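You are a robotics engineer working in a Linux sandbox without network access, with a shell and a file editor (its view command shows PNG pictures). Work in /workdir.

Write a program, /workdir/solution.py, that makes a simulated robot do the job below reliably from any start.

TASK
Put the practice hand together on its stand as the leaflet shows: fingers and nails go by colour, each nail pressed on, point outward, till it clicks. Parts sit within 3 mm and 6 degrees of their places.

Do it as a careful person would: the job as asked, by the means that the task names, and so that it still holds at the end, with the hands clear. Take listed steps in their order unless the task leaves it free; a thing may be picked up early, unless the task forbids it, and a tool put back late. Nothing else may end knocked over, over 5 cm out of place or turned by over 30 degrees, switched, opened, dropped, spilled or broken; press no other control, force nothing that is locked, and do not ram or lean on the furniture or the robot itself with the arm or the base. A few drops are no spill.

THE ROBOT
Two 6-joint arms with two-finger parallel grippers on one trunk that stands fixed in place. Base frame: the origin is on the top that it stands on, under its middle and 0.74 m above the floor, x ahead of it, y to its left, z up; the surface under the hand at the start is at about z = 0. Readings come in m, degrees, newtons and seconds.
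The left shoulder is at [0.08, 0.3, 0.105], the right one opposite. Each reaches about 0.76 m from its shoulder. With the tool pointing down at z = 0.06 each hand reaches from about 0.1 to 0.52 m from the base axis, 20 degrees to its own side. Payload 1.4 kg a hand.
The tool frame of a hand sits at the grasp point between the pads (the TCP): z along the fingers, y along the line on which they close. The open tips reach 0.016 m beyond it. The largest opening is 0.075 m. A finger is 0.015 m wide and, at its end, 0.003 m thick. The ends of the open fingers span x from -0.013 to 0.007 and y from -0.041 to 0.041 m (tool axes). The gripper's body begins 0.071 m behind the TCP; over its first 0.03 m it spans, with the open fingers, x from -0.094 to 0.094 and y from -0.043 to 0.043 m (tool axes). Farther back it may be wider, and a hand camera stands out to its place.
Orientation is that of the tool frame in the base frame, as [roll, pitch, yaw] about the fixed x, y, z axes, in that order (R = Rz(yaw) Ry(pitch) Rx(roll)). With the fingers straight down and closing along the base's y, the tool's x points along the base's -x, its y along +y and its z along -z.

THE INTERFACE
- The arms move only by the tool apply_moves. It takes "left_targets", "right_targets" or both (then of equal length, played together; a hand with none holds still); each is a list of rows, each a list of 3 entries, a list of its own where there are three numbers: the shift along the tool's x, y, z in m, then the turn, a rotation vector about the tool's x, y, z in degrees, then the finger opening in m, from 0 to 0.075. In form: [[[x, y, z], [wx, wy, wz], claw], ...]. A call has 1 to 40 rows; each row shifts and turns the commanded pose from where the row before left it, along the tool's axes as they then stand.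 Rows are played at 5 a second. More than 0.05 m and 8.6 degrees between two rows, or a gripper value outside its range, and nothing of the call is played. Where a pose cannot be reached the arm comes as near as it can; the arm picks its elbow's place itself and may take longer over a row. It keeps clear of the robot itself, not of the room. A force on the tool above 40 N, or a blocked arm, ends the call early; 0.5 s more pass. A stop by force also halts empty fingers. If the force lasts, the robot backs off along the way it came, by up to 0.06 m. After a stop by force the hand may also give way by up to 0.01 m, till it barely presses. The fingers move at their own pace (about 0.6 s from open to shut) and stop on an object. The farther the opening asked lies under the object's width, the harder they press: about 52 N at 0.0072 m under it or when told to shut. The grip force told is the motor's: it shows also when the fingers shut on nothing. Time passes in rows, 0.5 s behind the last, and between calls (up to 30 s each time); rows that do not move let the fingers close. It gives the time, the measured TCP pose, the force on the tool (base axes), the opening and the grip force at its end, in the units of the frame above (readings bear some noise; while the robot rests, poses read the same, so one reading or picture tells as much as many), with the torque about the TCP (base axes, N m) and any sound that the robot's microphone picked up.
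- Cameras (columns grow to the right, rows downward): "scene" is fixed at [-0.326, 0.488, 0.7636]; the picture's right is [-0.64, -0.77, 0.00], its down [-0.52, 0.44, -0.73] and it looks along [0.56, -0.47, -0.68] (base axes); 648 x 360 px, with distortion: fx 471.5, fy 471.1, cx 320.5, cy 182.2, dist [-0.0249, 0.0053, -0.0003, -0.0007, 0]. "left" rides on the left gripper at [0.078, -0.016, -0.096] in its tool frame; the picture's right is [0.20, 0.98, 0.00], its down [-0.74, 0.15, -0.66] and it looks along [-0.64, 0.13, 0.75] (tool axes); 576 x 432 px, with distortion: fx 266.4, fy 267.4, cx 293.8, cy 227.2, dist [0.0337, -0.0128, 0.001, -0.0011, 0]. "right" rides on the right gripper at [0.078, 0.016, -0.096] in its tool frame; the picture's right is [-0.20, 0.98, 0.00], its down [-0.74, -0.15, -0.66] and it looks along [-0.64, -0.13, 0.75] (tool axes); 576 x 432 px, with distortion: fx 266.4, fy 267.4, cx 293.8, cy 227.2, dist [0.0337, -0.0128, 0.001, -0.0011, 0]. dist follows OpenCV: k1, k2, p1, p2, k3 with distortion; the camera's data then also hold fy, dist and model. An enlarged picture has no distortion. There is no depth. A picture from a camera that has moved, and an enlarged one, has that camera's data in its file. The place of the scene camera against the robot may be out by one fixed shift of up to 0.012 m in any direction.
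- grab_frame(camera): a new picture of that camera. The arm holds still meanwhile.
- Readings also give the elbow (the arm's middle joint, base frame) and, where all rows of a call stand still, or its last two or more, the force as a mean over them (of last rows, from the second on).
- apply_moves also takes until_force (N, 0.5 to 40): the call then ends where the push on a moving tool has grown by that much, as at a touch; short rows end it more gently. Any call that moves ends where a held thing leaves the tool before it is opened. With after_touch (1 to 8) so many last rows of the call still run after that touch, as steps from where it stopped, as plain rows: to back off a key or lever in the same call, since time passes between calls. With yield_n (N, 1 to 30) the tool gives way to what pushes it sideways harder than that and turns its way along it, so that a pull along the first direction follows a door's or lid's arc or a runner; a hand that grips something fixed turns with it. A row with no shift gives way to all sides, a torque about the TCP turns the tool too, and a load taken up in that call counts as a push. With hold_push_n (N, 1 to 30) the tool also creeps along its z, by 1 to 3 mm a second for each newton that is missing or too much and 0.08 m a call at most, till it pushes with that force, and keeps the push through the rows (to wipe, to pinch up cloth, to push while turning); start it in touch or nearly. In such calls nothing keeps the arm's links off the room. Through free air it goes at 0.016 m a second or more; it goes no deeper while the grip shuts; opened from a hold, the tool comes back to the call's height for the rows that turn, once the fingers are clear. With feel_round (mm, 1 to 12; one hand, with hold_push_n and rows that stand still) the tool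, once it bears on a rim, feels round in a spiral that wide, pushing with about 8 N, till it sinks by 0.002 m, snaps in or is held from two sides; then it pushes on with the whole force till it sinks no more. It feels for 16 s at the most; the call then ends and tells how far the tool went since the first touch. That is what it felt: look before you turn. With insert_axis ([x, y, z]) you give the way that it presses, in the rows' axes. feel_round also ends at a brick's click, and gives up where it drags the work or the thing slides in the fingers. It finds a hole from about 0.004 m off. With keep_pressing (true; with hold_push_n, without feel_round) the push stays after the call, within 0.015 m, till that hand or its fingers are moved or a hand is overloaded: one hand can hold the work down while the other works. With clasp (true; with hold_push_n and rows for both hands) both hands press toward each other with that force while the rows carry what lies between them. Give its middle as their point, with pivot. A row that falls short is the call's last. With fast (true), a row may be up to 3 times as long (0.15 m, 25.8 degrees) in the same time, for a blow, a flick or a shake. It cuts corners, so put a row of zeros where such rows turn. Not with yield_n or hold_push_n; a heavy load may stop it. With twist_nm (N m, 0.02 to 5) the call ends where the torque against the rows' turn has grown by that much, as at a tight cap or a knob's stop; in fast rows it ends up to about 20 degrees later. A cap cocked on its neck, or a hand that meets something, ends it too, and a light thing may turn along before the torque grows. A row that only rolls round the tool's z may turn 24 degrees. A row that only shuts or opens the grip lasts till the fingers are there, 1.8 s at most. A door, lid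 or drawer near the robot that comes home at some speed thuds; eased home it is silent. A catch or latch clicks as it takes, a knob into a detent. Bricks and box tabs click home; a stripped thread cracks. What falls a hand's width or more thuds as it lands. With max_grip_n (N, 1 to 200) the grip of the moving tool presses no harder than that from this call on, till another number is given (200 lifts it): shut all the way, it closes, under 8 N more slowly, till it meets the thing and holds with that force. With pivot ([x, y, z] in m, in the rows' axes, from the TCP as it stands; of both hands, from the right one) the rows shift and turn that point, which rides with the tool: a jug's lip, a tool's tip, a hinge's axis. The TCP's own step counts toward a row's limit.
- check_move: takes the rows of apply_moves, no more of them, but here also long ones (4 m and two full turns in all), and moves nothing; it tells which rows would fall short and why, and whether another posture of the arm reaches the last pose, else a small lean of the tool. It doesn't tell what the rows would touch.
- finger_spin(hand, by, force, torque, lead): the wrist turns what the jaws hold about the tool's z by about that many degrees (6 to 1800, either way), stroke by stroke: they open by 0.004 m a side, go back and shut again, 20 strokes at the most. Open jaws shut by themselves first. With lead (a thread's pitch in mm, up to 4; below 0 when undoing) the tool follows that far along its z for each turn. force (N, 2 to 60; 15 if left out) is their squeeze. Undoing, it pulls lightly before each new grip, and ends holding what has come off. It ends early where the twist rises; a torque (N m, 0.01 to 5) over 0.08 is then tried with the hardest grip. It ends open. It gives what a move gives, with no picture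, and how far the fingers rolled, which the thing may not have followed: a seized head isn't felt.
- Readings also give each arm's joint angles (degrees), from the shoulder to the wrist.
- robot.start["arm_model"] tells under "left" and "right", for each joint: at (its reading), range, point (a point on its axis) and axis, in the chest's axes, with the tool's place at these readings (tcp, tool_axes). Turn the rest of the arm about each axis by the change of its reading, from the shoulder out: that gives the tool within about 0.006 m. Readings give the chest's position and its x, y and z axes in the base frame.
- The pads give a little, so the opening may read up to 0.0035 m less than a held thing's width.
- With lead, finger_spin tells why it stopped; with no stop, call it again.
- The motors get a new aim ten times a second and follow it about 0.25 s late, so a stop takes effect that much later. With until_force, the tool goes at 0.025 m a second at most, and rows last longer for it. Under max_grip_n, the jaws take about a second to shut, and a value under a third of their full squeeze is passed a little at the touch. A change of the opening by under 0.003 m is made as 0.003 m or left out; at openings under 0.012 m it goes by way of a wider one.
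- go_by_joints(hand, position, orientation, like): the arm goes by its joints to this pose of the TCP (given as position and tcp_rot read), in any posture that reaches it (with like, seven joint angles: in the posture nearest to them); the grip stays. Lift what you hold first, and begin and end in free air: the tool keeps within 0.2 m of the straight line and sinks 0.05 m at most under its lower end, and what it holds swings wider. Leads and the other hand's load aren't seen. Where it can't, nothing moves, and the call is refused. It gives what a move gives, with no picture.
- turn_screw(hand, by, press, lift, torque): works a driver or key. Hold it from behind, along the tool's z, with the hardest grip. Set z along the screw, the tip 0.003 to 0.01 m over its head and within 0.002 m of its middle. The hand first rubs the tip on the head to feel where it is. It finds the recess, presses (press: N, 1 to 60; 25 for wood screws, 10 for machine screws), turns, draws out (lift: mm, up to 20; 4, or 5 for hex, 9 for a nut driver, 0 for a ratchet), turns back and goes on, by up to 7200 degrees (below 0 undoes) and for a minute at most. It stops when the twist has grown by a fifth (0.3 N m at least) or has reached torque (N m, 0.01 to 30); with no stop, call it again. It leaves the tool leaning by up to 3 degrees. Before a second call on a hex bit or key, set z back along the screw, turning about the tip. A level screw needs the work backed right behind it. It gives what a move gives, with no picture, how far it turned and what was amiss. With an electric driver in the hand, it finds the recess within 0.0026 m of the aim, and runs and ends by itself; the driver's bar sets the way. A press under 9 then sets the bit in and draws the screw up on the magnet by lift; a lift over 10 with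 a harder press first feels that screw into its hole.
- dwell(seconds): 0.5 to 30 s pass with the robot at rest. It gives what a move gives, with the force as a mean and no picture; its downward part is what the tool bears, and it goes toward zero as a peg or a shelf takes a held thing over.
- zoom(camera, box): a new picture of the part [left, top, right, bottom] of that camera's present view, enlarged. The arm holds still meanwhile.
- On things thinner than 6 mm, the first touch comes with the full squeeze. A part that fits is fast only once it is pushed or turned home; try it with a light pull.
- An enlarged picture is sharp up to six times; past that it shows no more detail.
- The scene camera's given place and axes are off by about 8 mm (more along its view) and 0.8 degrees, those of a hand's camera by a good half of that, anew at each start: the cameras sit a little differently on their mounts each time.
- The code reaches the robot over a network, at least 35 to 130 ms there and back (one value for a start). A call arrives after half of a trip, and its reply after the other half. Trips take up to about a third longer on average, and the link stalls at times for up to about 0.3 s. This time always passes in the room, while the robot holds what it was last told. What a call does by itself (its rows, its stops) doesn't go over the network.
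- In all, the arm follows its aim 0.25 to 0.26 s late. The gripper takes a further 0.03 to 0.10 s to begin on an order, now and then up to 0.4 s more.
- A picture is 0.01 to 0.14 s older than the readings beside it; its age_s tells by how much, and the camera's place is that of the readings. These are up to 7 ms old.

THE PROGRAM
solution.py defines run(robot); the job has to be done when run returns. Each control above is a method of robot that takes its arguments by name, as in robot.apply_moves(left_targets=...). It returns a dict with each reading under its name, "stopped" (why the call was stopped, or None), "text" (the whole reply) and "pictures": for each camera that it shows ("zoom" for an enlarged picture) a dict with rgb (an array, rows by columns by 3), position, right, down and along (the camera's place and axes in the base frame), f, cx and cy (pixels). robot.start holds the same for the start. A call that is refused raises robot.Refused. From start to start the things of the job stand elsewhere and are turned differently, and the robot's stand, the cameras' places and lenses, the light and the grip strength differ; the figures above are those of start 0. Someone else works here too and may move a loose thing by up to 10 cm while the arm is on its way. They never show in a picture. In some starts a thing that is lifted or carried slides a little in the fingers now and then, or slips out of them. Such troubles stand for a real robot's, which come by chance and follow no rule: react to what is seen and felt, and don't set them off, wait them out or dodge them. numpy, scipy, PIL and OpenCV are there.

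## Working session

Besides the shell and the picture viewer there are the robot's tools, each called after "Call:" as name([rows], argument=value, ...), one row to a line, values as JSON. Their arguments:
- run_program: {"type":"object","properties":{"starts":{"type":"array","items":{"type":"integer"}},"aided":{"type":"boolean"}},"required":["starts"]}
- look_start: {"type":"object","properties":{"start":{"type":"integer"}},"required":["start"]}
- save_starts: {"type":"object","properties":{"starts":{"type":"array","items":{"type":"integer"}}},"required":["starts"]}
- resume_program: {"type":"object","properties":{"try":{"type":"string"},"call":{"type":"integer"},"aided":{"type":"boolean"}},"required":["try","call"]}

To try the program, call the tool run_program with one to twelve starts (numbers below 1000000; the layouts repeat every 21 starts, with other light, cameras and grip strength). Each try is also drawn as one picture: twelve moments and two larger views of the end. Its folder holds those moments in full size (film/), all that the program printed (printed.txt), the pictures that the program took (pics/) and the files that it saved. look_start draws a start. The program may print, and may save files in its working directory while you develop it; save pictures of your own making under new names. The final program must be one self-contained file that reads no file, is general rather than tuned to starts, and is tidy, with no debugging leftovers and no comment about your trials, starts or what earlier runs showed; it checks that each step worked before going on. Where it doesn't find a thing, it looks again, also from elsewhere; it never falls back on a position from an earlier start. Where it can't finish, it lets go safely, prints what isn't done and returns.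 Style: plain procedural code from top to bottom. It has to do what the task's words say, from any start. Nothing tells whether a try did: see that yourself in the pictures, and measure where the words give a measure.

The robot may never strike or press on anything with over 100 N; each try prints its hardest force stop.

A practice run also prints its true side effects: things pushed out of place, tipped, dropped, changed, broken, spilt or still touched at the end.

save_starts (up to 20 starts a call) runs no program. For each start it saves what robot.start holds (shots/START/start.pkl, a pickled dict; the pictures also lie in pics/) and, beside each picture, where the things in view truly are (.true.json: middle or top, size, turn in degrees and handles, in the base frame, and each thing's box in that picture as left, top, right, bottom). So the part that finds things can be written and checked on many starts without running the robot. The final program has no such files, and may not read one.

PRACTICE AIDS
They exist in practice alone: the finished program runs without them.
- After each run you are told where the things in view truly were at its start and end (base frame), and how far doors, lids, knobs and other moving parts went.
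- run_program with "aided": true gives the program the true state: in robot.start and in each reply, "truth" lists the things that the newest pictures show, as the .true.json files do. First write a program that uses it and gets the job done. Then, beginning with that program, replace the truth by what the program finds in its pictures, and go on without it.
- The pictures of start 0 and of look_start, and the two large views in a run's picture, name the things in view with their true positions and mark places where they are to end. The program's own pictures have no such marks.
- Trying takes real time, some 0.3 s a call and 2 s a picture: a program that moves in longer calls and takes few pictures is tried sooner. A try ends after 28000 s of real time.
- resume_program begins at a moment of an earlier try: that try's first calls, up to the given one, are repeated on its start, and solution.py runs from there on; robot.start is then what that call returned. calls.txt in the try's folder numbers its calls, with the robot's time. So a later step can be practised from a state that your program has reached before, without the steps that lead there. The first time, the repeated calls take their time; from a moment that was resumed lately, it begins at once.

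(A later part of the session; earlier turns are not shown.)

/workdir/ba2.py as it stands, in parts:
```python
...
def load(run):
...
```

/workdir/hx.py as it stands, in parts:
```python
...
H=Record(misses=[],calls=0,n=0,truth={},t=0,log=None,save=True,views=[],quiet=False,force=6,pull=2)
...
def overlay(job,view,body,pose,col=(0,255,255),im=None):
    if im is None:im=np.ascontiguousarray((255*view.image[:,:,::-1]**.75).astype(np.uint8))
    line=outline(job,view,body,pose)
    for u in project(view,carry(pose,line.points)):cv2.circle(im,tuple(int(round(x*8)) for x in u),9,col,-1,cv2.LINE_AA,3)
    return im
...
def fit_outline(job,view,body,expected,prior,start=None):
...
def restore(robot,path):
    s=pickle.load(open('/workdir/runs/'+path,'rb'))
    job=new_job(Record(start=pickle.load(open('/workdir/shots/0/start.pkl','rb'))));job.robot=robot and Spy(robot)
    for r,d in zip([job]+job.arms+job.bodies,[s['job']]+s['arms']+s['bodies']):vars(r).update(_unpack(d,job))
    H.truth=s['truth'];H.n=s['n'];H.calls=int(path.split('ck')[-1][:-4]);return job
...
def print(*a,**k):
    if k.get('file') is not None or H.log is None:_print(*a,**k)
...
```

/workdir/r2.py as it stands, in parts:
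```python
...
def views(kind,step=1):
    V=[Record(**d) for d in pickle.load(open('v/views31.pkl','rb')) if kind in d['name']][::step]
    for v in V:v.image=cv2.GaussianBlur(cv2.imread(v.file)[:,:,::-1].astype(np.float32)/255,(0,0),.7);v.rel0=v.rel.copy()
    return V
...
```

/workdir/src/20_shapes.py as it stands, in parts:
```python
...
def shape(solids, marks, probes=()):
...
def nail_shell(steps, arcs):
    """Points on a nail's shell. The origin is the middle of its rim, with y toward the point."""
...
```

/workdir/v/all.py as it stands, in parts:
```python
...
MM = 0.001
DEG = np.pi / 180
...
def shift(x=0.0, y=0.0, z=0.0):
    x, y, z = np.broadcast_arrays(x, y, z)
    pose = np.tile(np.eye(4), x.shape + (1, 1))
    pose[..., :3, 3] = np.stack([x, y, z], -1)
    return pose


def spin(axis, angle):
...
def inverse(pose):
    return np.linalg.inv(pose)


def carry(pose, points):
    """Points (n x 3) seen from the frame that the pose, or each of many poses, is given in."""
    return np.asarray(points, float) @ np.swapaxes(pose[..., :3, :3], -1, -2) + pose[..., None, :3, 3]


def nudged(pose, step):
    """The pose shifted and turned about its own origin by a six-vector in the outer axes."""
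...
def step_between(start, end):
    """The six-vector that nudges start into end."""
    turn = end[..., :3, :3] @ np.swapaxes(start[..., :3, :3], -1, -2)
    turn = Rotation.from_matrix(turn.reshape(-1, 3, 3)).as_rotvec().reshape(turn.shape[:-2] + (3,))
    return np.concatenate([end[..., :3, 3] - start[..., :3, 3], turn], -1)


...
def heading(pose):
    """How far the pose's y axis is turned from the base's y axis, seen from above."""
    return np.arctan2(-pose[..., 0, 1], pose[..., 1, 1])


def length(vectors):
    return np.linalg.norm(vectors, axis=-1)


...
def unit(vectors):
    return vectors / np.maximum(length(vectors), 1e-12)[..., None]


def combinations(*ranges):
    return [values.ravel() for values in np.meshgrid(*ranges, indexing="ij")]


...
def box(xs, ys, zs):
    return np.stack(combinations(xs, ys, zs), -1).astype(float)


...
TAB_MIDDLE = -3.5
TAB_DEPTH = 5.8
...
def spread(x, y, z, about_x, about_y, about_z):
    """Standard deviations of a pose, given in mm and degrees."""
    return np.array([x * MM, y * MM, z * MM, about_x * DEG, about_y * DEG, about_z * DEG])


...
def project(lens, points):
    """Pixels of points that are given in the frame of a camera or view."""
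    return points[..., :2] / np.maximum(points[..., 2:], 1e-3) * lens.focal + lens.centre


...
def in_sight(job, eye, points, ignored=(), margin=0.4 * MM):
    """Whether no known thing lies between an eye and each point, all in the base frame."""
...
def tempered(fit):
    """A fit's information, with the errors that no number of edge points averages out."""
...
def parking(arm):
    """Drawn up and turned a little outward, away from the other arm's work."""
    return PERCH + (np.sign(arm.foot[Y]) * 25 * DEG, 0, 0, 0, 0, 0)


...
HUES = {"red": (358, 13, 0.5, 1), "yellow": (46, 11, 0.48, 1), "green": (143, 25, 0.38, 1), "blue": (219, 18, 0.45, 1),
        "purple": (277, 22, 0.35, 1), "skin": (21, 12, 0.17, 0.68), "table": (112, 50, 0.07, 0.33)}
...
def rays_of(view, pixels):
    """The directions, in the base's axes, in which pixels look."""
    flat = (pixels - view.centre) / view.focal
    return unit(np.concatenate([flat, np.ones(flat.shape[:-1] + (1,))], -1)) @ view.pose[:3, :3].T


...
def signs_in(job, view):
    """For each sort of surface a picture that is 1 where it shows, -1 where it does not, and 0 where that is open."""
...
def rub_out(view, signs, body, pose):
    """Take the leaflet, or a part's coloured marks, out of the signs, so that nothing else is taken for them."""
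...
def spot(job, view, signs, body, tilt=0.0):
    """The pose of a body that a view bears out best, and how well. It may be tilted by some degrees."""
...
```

View /workdir/v/a.png

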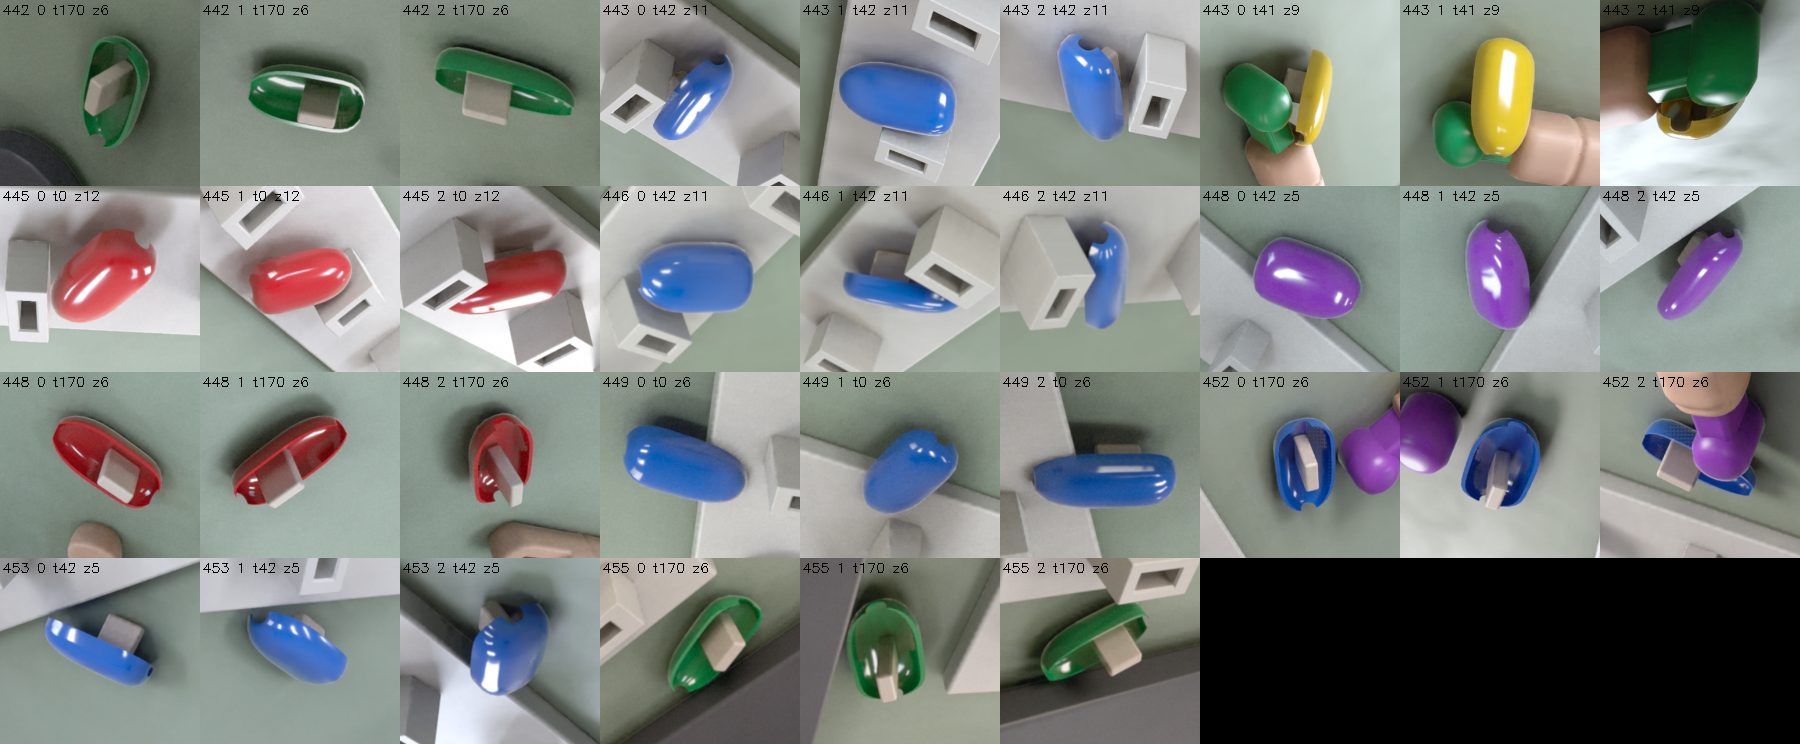

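```bash
cd /workdir && cat > n2.py <<'EOF'
import pickle,glob,cv2,numpy as np
from hx import *
ims=[]
for f in sorted(glob.glob('runs/042_start*/n_*.pkl')):
    d=pickle.load(open(f,'rb'));t=d['truth']
    if t['tilt']!=24 and not(t['centre'][2]>.015) and f[-5]!='1':
        im=d['image'].astype(np.float32)/255*d['gains']
        h,s,v=cv2.split(cv2.cvtColor(im,cv2.COLOR_RGB2HSV));v/=d['brightness']
        col=d['name'].split()[0];m,off,lo,hi=HUES[col]
        c=(np.abs((h-m+180)%360-180)<off)&(s>lo)&(v>.25)
        cr=(np.abs((h-28+180)%360-180)<24)&(s>.05)&(s<.3)&(v>.25)
        o=np.zeros(im.shape,np.uint8);o[c]=(255,0,0);o[cr]=(0,255,255)
        a=(255*np.clip(im[:,:,::-1],0,1)**.75).astype(np.uint8);H_,W=a.shape[:2]
        ims.append(np.vstack([cv2.resize(x[H_//8:-H_//8,W//5:-W//5],(160,150)) for x in (a,o)]))
while len(ims)%11:ims.append(0*ims[0])
cv2.imwrite('v/a.png',np.vstack([np.hstack(ims[i:i+11]) for i in range(0,len(ims),11)]))
EOF
python3 n2.py; for s in 442 443 445 446 448 449 452 453 455 458; do grep -a "survey" runs/042_start$s/log.txt | tail -1; grep -a "SETBACK\|EXC\|no look" runs/042_start$s/log.txt | head -3; done
```

```text
[120] survey 27 right 6 3 1 5 0 1 0 1 1 1 1 5 7 1
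[144] survey 30 right 1 1 1 0 3 1 2 2 1 2 4 3 2 1
[103] survey 26 right 0 0 1 2 0 1 2 1 1 9 6 1 1 1
[119] survey 28 right 3 1 0 3 2 2 3 1 3 2 3 2 5 2
[127] survey 28 right 21 2 2 3 1 0 0 1 0 1 2 1 0 3
[124] survey 28 right 4 2 1 3 2 2 2 2 2 14 1 0 2 5
[180] survey 34 right 3 2 0 4 3 1 6 2 1 1 15 9 5 4
[123] survey 29 right 1 0 2 0 0 1 1 1 1 2 2 5 4 7
[120] survey 28 right 4 3 4 6 3 2 2 4 3 5 8 1 2 2
[106] survey 26 right 3 3 8 2 3 2 3 1 2 17 397 2 10 2
```

View /workdir/v/a.png

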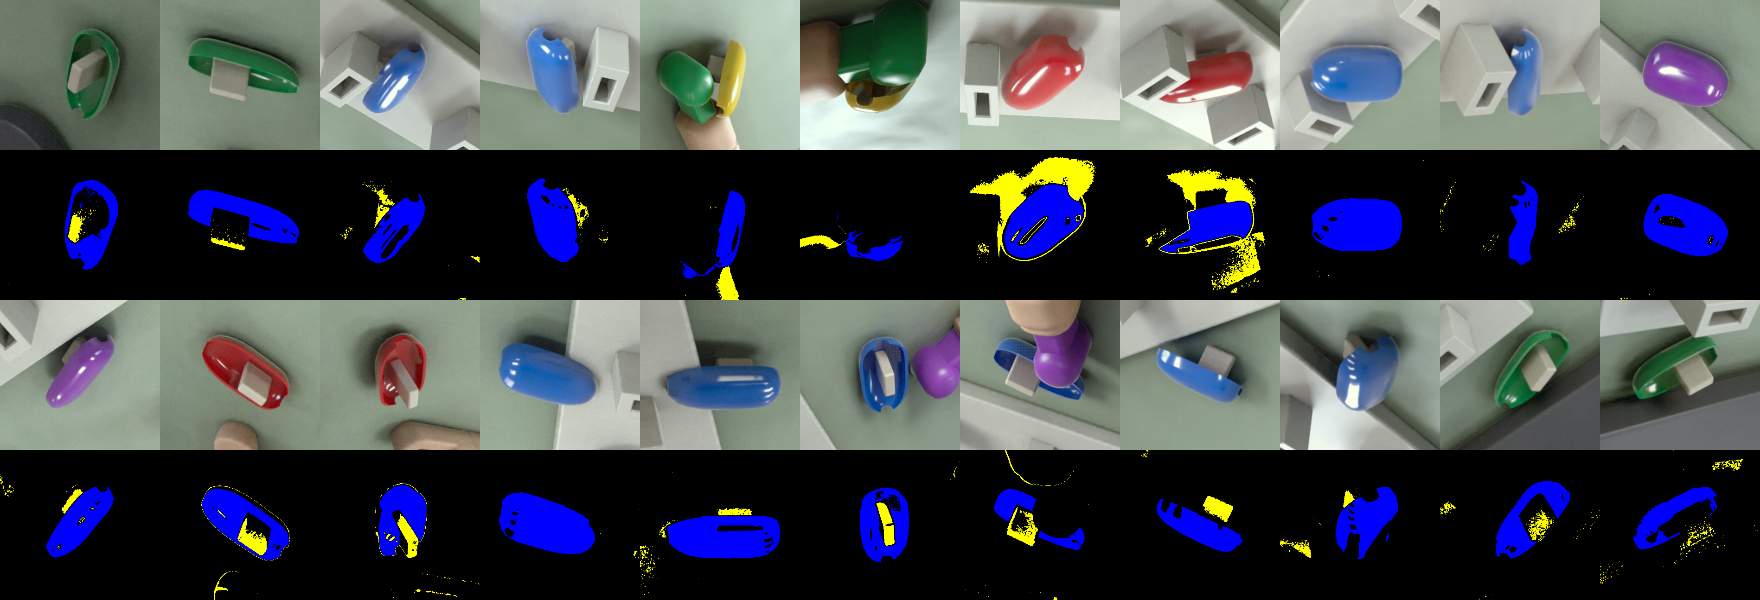

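```bash
cd /workdir && cat > n3.py <<'EOF'
import sys
from hx import *
H.quiet=True
def load(f,job):
    d=pickle.load(open(f,'rb'));cam=next(b for b in job.bodies if b.name==d['cam']);cam.gains,cam.brightness=d['gains'],d['brightness']
    return Record(camera=cam,image=d['image'].astype(np.float32)/255,focal=d['focal'],centre=d['centre'],size=d['size'],pose=d['pose']),d['truth']
import hx
def signs_for(job,view,body):
    h=hx.hidden_by_arms;hx.hidden_by_arms=lambda j,v:np.zeros(v.image.shape[:2],bool);s=signs_in(job,view);hx.hidden_by_arms=h
    for o in job.things:
        if o is not body and o.pose is not None:rub_out(view,s,o,o.pose)
    return s
def middle_seen(job,view,signs,body):
    pose,score=spot(job,view,signs,body)
    return (None if pose is None else carry(pose,[(0,0,3*MM)])[0]),score
def crossing(eyes,points):
    across=[np.eye(3)-np.outer(r,r) for r in unit(points-eyes)]
    return np.linalg.solve(sum(across),sum(a@e for a,e in zip(across,eyes)))
def evidence(job,view,signs,body,middle,step=3):
    "per pixel of a smaller view: what it counts for the shell or the tab to show there"
    small=Record(pose=view.pose,focal=view.focal/step,centre=(view.centre+.5)/step-.5,size=view.size//step)
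    colour,table=(cv2.resize(signs[s],small.size.tolist(),interpolation=cv2.INTER_AREA) for s in (body.colour,'table'))
    eye=view.pose[:3,3];far=length(middle-eye)
    pix=np.stack(combinations(np.arange(small.size[1]),np.arange(small.size[0]))[::-1],-1)
    shows=in_sight(job,eye,eye+rays_of(small,pix)*far,[body]+[a.jaws for a in job.arms]).reshape(colour.shape)
    scale=shows*(far/small.focal)**2/(350*MM*MM)
    small.shell=(np.minimum(colour*.75+.25,1)*scale).astype(np.float32);small.tab=((-colour-np.maximum(table,0))*.7*scale).astype(np.float32)
    return small
SHELL=nail_shell(11,7)*MM
TAB=box((-1.5,1.5),(TAB_MIDDLE-4.2,TAB_MIDDLE+4.2),(-TAB_DEPTH,2))*MM
def coverage(small,poses):
    before=inverse(small.pose)@poses;scores=[]
    for pose,shell,tab in zip(before,*[(16*project(small,carry(before,p))).astype(np.int32) for p in (SHELL,TAB)]):
        canvas=np.zeros(small.shell.shape,np.uint8)
        for corners,label in ((shell,1),(tab,2))[::1 if pose[:3,Z]@pose[:3,3]>0 else -1]:
            cv2.fillConvexPoly(canvas,cv2.convexHull(corners),label,cv2.LINE_8,4)
        scores.append(small.shell[canvas==1].sum()+small.tab[canvas==2].sum())
    return np.array(scores)
def joint(job,views,body,pose,spreads):
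    cov=np.diag(spreads**2);score=0;noise=np.diag(spread(.7,.7,.7,.4,.4,.4)**2);fit=None
    for view in views:
        R=block_diag(*[view.pose[:3,:3].T]*2);exp=inverse(view.pose)@pose
        fit=fit_outline(job,view,body,exp,R@cov@R.T+noise)
        if not fit:continue
        I=tempered(fit);I=R.T@np.linalg.solve(np.eye(6)+I@noise,I)@R
        gain=cov@np.linalg.solve(np.eye(6)+I@cov,I)
        pose=nudged(pose,gain@step_between(pose,view.pose@fit.seen));cov=cov-gain@cov
        score+=fit.quality-.005*fit.surprise**2
    return pose,score/len(views),fit
def solve(job,views,body):
    signs=[signs_for(job,v,body) for v in views]
    ms=[middle_seen(job,v,s,body) for v,s in zip(views,signs)]
    good=[k for k,m in enumerate(ms) if m[1]>.2]
    mid=crossing(np.array([views[k].pose[:3,3] for k in good]),np.array([ms[k][0] for k in good])) if len(good)>1 else ms[good[0]][0]
    sm=[evidence(job,v,s,body,mid) for v,s in zip(views,signs)]
    yaw,roll,pitch=combinations(np.arange(0,360,30),np.arange(-180,180,45),(0,-24,24))
    poses=shift(*mid)@spin(Z,yaw*DEG)@spin(X,pitch*DEG)@spin(Y,roll*DEG)@shift(z=-3*MM)
    sc=sum(coverage(s,poses) for s in sm)/len(sm)
    poses=poses[np.argsort(-sc)[:NK]];sc=np.sort(sc)[::-1][:NK]
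    for share in np.geomspace(1,.3,NI):
        tr_=nudged(poses[:,None]+np.zeros((NK,8,1,1)),job.random.normal(0,share,(NK,8,6))*spread(1,1,1,8,8,6));tr_[:,0]=poses
        s_=(sum(coverage(s,tr_.reshape(-1,4,4)) for s in sm)/len(sm)).reshape(NK,8)
        poses=tr_[np.arange(NK),s_.argmax(1)];sc=s_.max(1)
    out=[]
    for p in poses[np.argsort(-sc)[:NF]]:
        for sp in (spread(2,2,2,10,10,8),spread(2,2,2,8,8,8)):p,q,fit=joint(job,views,body,p,sp)
        a=sum(coverage(s,p[None]) for s in sm)[0]/len(sm)
        out.append((q+2*a,q,a,p))
    out.sort(key=lambda o:-o[0]);return out,[m[1] for m in ms]
NK,NI,NF=24,5,8
def err(p,t):
    tilt=np.degrees(np.arccos(p[2,2]));yaw=(heading(p)/DEG-t['yaw']+180)%360-180
    return np.r_[(p[:3,3]-t['centre'])*1000,tilt-t['tilt'],yaw]
if __name__=='__main__':
  nv=int(sys.argv[1])
  for s in sys.argv[2:]:
    d='042_start%s/'%s;ck=sorted(glob.glob('runs/'+d+'ck*.pkl'),key=lambda f:int(f.split('ck')[-1][:-4]))[-1]
    job=restore(None,ck[5:])
    for a in job.arms:a.q=parking(a)
    for b in job.nails:
        vs=[load(f,job) for f in sorted(glob.glob('runs/'+d+'n_%s_*.pkl'%b.colour))][:nv];t=vs[0][1];t0=time.time()
        out,sc=solve(job,[v for v,_ in vs],b);e=err(out[0][3],t)
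        other=next((o for o in out if length(step_between(o[3],out[0][3])[3:])>25*DEG),None)
        print(s,b.colour[:3],'tilt',t['tilt'],'err',e,'q%.2f a%.2f'%out[0][1:3],'margin %.2f'%(out[0][0]-other[0] if other else 9),'spot',np.round(np.array(sc)*10),'%.1fs'%(time.time()-t0),'BAD'*bool(max(abs(e[3:]))>10))
EOF
(python3 n3.py 2 442 443 445 446 448 > v/o1.txt 2>&1 & python3 n3.py 2 449 452 453 455 458 > v/o2.txt 2>&1; wait); cat v/o1.txt v/o2.txt | sed 's/  */ /g'
```

```text
442 red tilt 24 err [-0.3 0.7 -1.9 0.1 -0.3] q0.79 a0.97 margin 0.45 spot [10. 10.] 5.0s 
442 yel tilt 24 err [-0. 0.5 -1.2 -0.4 0.6] q0.60 a0.75 margin 0.25 spot [ 9. 10.] 5.0s 
442 gre tilt 170 err [ 8.9 -6.8 -8.6 -119.8 171.8] q0.11 a0.16 margin 0.01 spot [ 8. 10.] 5.0s BAD
442 blu tilt 24 err [-0.1 -0.1 -2.2 0.4 0.2] q0.79 a1.00 margin 0.42 spot [10. 10.] 5.1s 
442 pur tilt 24 err [-0.3 0.4 -1.8 0.2 -0.2] q0.78 a1.07 margin 0.32 spot [10. 9.] 5.0s 
443 red tilt 24 err [ 1.2 1.8 -1.1 -0.4 0.1] q0.75 a0.85 margin 0.44 spot [10. 10.] 4.7s 
443 yel tilt 41 err [ 0.7 0.6 1. -0.5 9.6] q0.65 a0.70 margin 0.21 spot [10. 9.] 4.8s 
443 gre tilt 0 err [ 0.3 0.8 -1.1 1.3 1. ] q0.71 a1.17 margin 0.43 spot [10. 9.] 5.1s 
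443 blu tilt 42 err [ 3. 1.1 -2.7 -5. -12.3] q0.45 a0.81 margin 0.03 spot [9. 9.] 4.3s BAD
443 pur tilt 24 err [ 0. 1.9 -1.2 0.5 0.4] q0.74 a0.88 margin 0.31 spot [10. 10.] 4.8s 
445 red tilt 0 err [-1. -0.4 -1.6 1.1 1.2] q0.77 a0.94 margin 0.51 spot [9. 9.] 4.6s 
445 yel tilt 24 err [-1.3 -0.9 -3. 0.6 0.8] q0.76 a0.82 margin 0.36 spot [10. 10.] 4.2s 
445 gre tilt 24 err [-0.2 0.4 -1.4 0.1 0.6] q0.75 a1.04 margin 0.42 spot [10. 10.] 4.5s 
445 blu tilt 24 err [-0.5 0.2 -2.8 0.5 0.9] q0.80 a0.97 margin 0.49 spot [10. 10.] 5.4s 
445 pur tilt 24 err [-0.9 -1.1 -3. 0.2 0.6] q0.65 a0.59 margin 0.36 spot [9. 9.] 4.5s 
446 red tilt 24 err [-1.5 0.1 -1.6 -0.1 -1.1] q0.75 a0.74 margin 0.39 spot [10. 10.] 5.5s 
446 yel tilt 24 err [-2.1 -2.3 -1.8 0.1 0.2] q0.72 a1.24 margin 0.32 spot [10. 10.] 5.4s 
446 gre tilt 24 err [-1.4 0.8 -1.4 0.7 -0.8] q0.69 a0.90 margin 0.39 spot [ 9. 10.] 4.8s 
446 blu tilt 42 err [-0.1 -0.5 -2.3 3.4 2.5] q0.64 a0.78 margin 0.20 spot [10. 10.] 4.2s 
446 pur tilt 24 err [-2.4 1. -0.1 0.7 -0.4] q0.59 a0.87 margin 0.21 spot [10. 10.] 4.5s 
448 red tilt 170 err [ 0.7 -0.9 -1.4 -0.1 -179.3] q0.82 a0.85 margin 0.80 spot [8. 9.] 5.1s BAD
448 yel tilt 24 err [ 1.2 -0.6 -1.9 0.7 0.8] q0.76 a1.03 margin 0.38 spot [10. 9.] 5.7s 
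448 gre tilt 24 err [ 1.5 0.1 -1.4 1. 0.9] q0.75 a1.10 margin 0.39 spot [ 9. 10.] 5.2s 
448 blu tilt 24 err [ 0.8 -0.6 -1.6 0.2 0.3] q0.87 a1.19 margin 0.56 spot [10. 10.] 4.9s 
448 pur tilt 42 err [ 1.7 -0.5 -1.7 -1.7 -0.9] q0.73 a1.06 margin 0.36 spot [ 9. 10.] 5.5s 
449 red tilt 24 err [-0.4 2.2 -2.4 0.7 -1.1] q0.63 a0.92 margin 0.35 spot [10. 10.] 5.6s 
449 yel tilt 24 err [-0.1 1.4 -2.6 1.1 0.6] q0.65 a0.75 margin 0.26 spot [10. 9.] 5.1s 
449 gre tilt 0 err [-0.5 1.6 -0.8 2.2 -0.2] q0.81 a0.78 margin 0.42 spot [ 9. 10.] 4.5s 
449 blu tilt 0 err [-1.1 1.1 -0.1 1.9 1.4] q0.76 a1.07 margin 0.42 spot [10. 10.] 4.9s 
449 pur tilt 24 err [-0.8 0.4 -2.7 0.5 0.1] q0.80 a0.98 margin 0.44 spot [10. 10.] 5.1s 
452 red tilt 24 err [-0.2 0.8 -0. 0.4 1. ] q0.76 a0.73 margin 0.41 spot [10. 10.] 5.0s 
452 yel tilt 24 err [ 1.3 0.4 -0.7 -0. 0. ] q0.82 a1.23 margin 0.47 spot [ 9. 10.] 4.9s 
452 gre tilt 24 err [-0.7 -0.8 0.2 0.1 0. ] q0.65 a0.60 margin 0.28 spot [10. 10.] 4.9s 
452 blu tilt 170 err [ 0.1 0.5 1.1 -0.9 179.4] q0.68 a0.65 margin 0.47 spot [7. 9.] 5.6s BAD
452 pur tilt 24 err [ 0.2 -1.1 1. -0.1 0.5] q0.77 a0.78 margin 0.44 spot [10. 10.] 4.7s 
453 red tilt 24 err [-1.1 -0.3 -1.6 -0.2 -0.4] q0.80 a1.19 margin 0.46 spot [10. 9.] 5.1s 
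453 yel tilt 24 err [-2.4 -0.8 -0.6 -0.8 -0.7] q0.80 a0.95 margin 0.52 spot [ 9. 10.] 5.2s 
453 gre tilt 24 err [-1.1 -0.8 -2.8 -0.5 -0.5] q0.69 a1.03 margin 0.36 spot [10. 9.] 5.1s 
453 blu tilt 42 err [-2.3 -0.9 -1.2 1.1 -0.5] q0.72 a0.68 margin 0.26 spot [10. 10.] 4.1s 
453 pur tilt 0 err [-1.7 -1. -1.3 1.2 1.2] q0.79 a0.74 margin 0.50 spot [ 9. 10.] 4.6s 
455 red tilt 24 err [ 0.9 1.1 -1. 0.8 -0.9] q0.78 a0.95 margin 0.42 spot [10. 9.] 5.2s 
455 yel tilt 24 err [ 1.9 1.4 -1.8 1.2 0.9] q0.83 a1.06 margin 0.46 spot [10. 10.] 5.2s 
455 gre tilt 170 err [ 1.5 0.4 0.3 -57.1 179.7] q0.24 a0.32 margin 0.18 spot [8. 7.] 4.5s BAD
455 blu tilt 24 err [ 1.3 0.8 -0.8 0.5 1.5] q0.72 a0.83 margin 0.38 spot [10. 10.] 4.2s 
455 pur tilt 24 err [ 1.4 1.3 -2.3 -0.3 -0. ] q0.63 a0.79 margin 0.36 spot [10. 10.] 3.8s 
458 red tilt 0 err [ 1.7 1.5 -2.4 1.2 0.6] q0.82 a1.11 margin 0.44 spot [ 9. 10.] 5.6s 
458 yel tilt 24 err [ 1. 2.5 -6. -0.7 -0.4] q0.79 a1.38 margin 0.32 spot [10. 10.] 4.4s 
458 gre tilt 24 err [ 0.3 2.8 -2.2 -0.1 1. ] q0.69 a0.87 margin 0.37 spot [10. 9.] 5.5s 
458 blu tilt 24 err [ 0.8 1.7 -4.2 -0.4 -0.6] q0.72 a0.80 margin 0.32 spot [10. 9.] 4.9s 
458 pur tilt 24 err [ 0.6 1.8 -2.8 0.7 0.3] q0.57 a0.57 margin 0.28 spot [10. 9.] 5.2s 
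```

```bash
cd /workdir && cat > n4.py <<'EOF'
from n3 import *
ims=[]
for s,col in (('442','green'),('455','green'),('443','blue'),('443','yellow')):
    d='042_start%s/'%s;ck=sorted(glob.glob('runs/'+d+'ck*.pkl'),key=lambda f:int(f.split('ck')[-1][:-4]))[-1]
    job=restore(None,ck[5:])
    for a in job.arms:a.q=parking(a)
    b=next(n for n in job.nails if n.colour==col)
    vs=[load(f,job) for f in sorted(glob.glob('runs/'+d+'n_%s_*.pkl'%b.colour))];t=vs[0][1];views=[v for v,_ in vs]
    signs=[signs_for(job,v,b) for v in views];ms=[middle_seen(job,v,s_,b) for v,s_ in zip(views,signs)]
    mid=crossing(np.array([v.pose[:3,3] for v in views[:2]]),np.array([m[0] for m in ms[:2]]));print(s,(mid-t['centre'])*1000,[unit(v.pose[:3,3]-mid).round(2).tolist() for v in views])
    out,_=solve(job,views,b);print([(round(o[0],2),err(o[3],t)) for o in out[:2]])
    row=[]
    for v,s_ in zip(views,signs):
        e=evidence(job,v,s_,b,mid);row+=[cv2.resize(overlay(job,v,b,inverse(v.pose)@out[0][3]),(288,216)),cv2.resize(np.repeat(np.clip(128+127*e.shell/np.abs(e.shell).max(),0,255).astype(np.uint8)[...,None],3,2),(288,216))]
    ims.append(np.hstack(row))
cv2.imwrite('v/a.png',np.vstack(ims))
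EOF
python3 n4.py
```

```text
442 [ 7.2 -3.2 -0.9] [[-0.38, 0.65, 0.66], [-0.5, -0.56, 0.66], [0.5, 0.72, 0.48]]
[(np.float64(0.92), array([   1.2,    2.1,   -4.3, -154.6, -179.8])), (np.float64(0.83), array([   0.1,    1.2,   -4.4, -164.4,   -2.3]))]
455 [ 5.6 -5.7 -3. ] [[-0.67, 0.28, 0.68], [0.26, -0.66, 0.71], [-0.71, -0.53, 0.47]]
[(np.float64(1.85), array([   1.2,    2.1,   -0.5,    0.2, -179. ])), (np.float64(1.85), array([   1.2,    2.1,   -0.5,    0.2, -179. ]))]
443 [ 0.2  1.4 -3.2] [[0.38, -0.65, 0.66], [-0.72, 0.03, 0.69], [-0.06, 0.72, 0.69]]
[(np.float64(2.26), array([ 0.8,  1.1, -0.9, -1.4, -0. ])), (np.float64(2.25), array([ 0.8,  1.2, -0.9, -1.5, -0. ]))]
443 [ 2.5 -0.7  6.8] [[0.42, -0.63, 0.66], [-0.43, -0.25, 0.87], [0.9, -0.24, 0.37]]
[(np.float64(1.64), array([ 0.7,  0.9,  0.7, -0.6,  9.9])), (np.float64(1.55), array([ 0.8,  0.9,  0.6, -0.3,  9.9]))]
```

View /workdir/v/a.png

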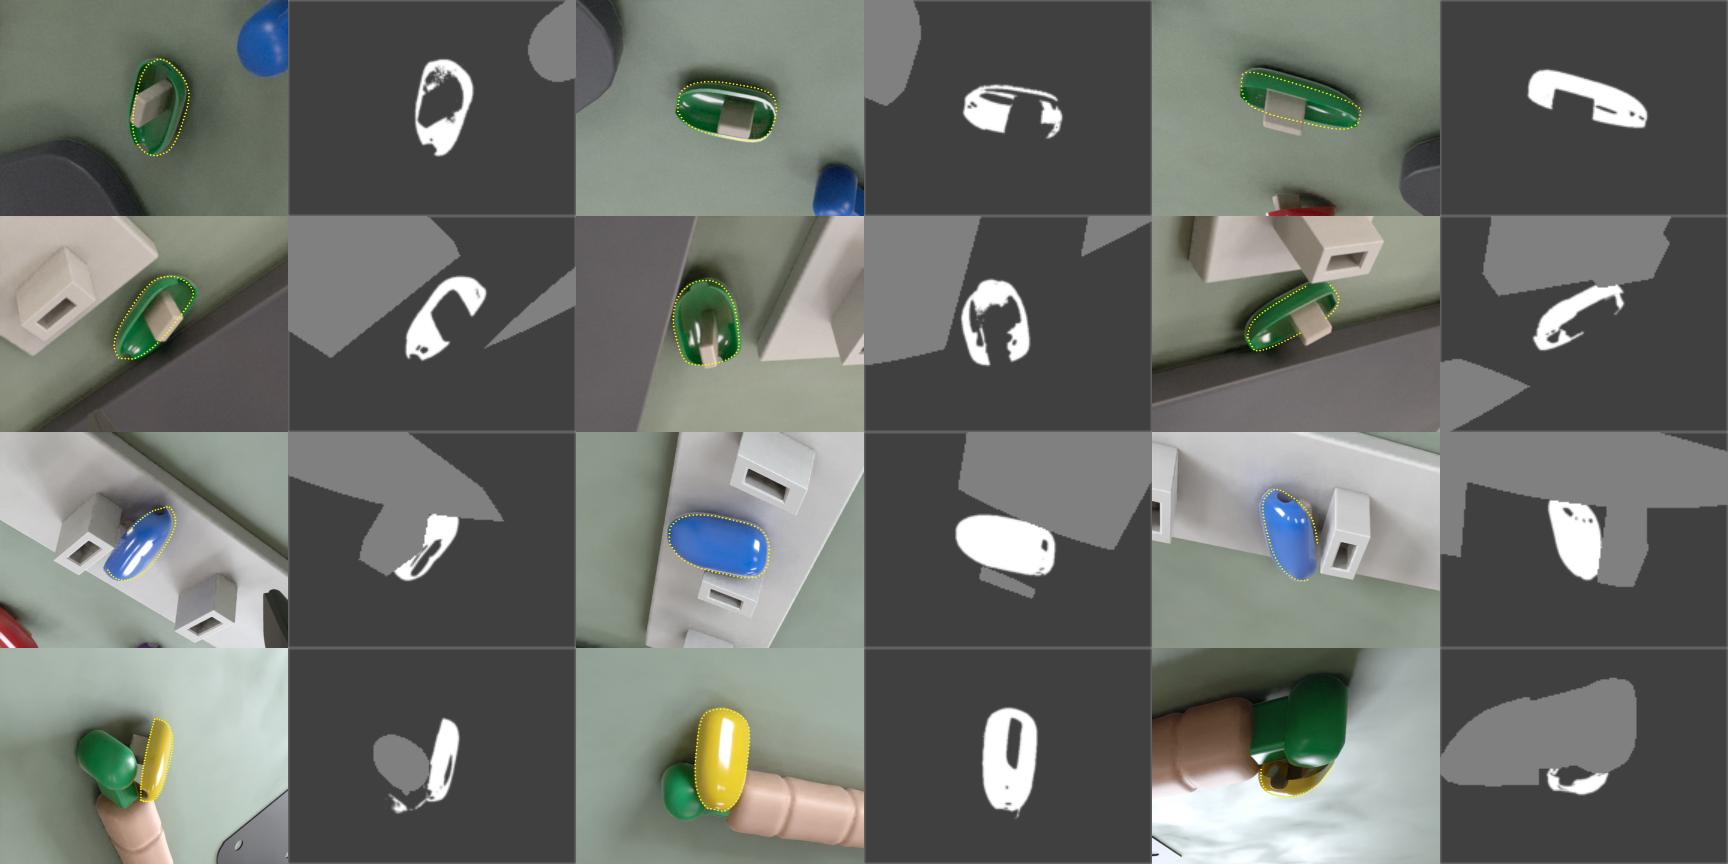

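```bash
cd /workdir && awk -F'[][]' '$2>=2479 && $2<2516' runs/041_start25/log.txt | grep -a "green\|guessed" | cut -c1-150; awk -F'[][]' '$2>=2479 && $2<2516' runs/041_start25/log.txt | grep -a "fit.*green finger" | awk '{print $3}'
```

```text
[2484] fit 399 left green finger m0.89 n33 s0.8 [-0.4 -0.5 -0.1  0.   0.1 -0.3]
[2484] fit 403 left green nail m1.00 n66 s0.8 [ 0.1 -0.4  0.1  0.1  0.  -0.1]
[2492] fit 408 left green finger m0.89 n34 s1.3 [-0.3  0.2  0.2 -0.4 -0.2 -0.6]
[2492] fit 412 left green nail m0.96 n66 s1.3 [ 0.3  0.3 -0.4 -0.2  0.1 -0.3]
[2495] guessed 414 m1.00 n112
[2498] guessed 415 m0.29 n24
[2498] examine green finger False [np.float64(0.13), np.float64(0.13), np.float64(0.11), np.float64(0.1)] [508.3  37.9  12.2 -10.7   4.7  15.9] T [502
[2506] guessed 416 m0.62 n24
[2506] examine green finger False [np.float64(0.45), np.float64(0.13), np.float64(0.13), np.float64(0.11)] [500.3  32.3  20.6   8.1  -2.1  87. ] T [50
[2515] guessed 417 m0.64 n18
[2515] examine green finger False [np.float64(0.85), np.float64(0.37), np.float64(0.21), np.float64(0.21)] [501.2  33.4  20.5   9.2  -2.3  86.8] T [50
399
408
```

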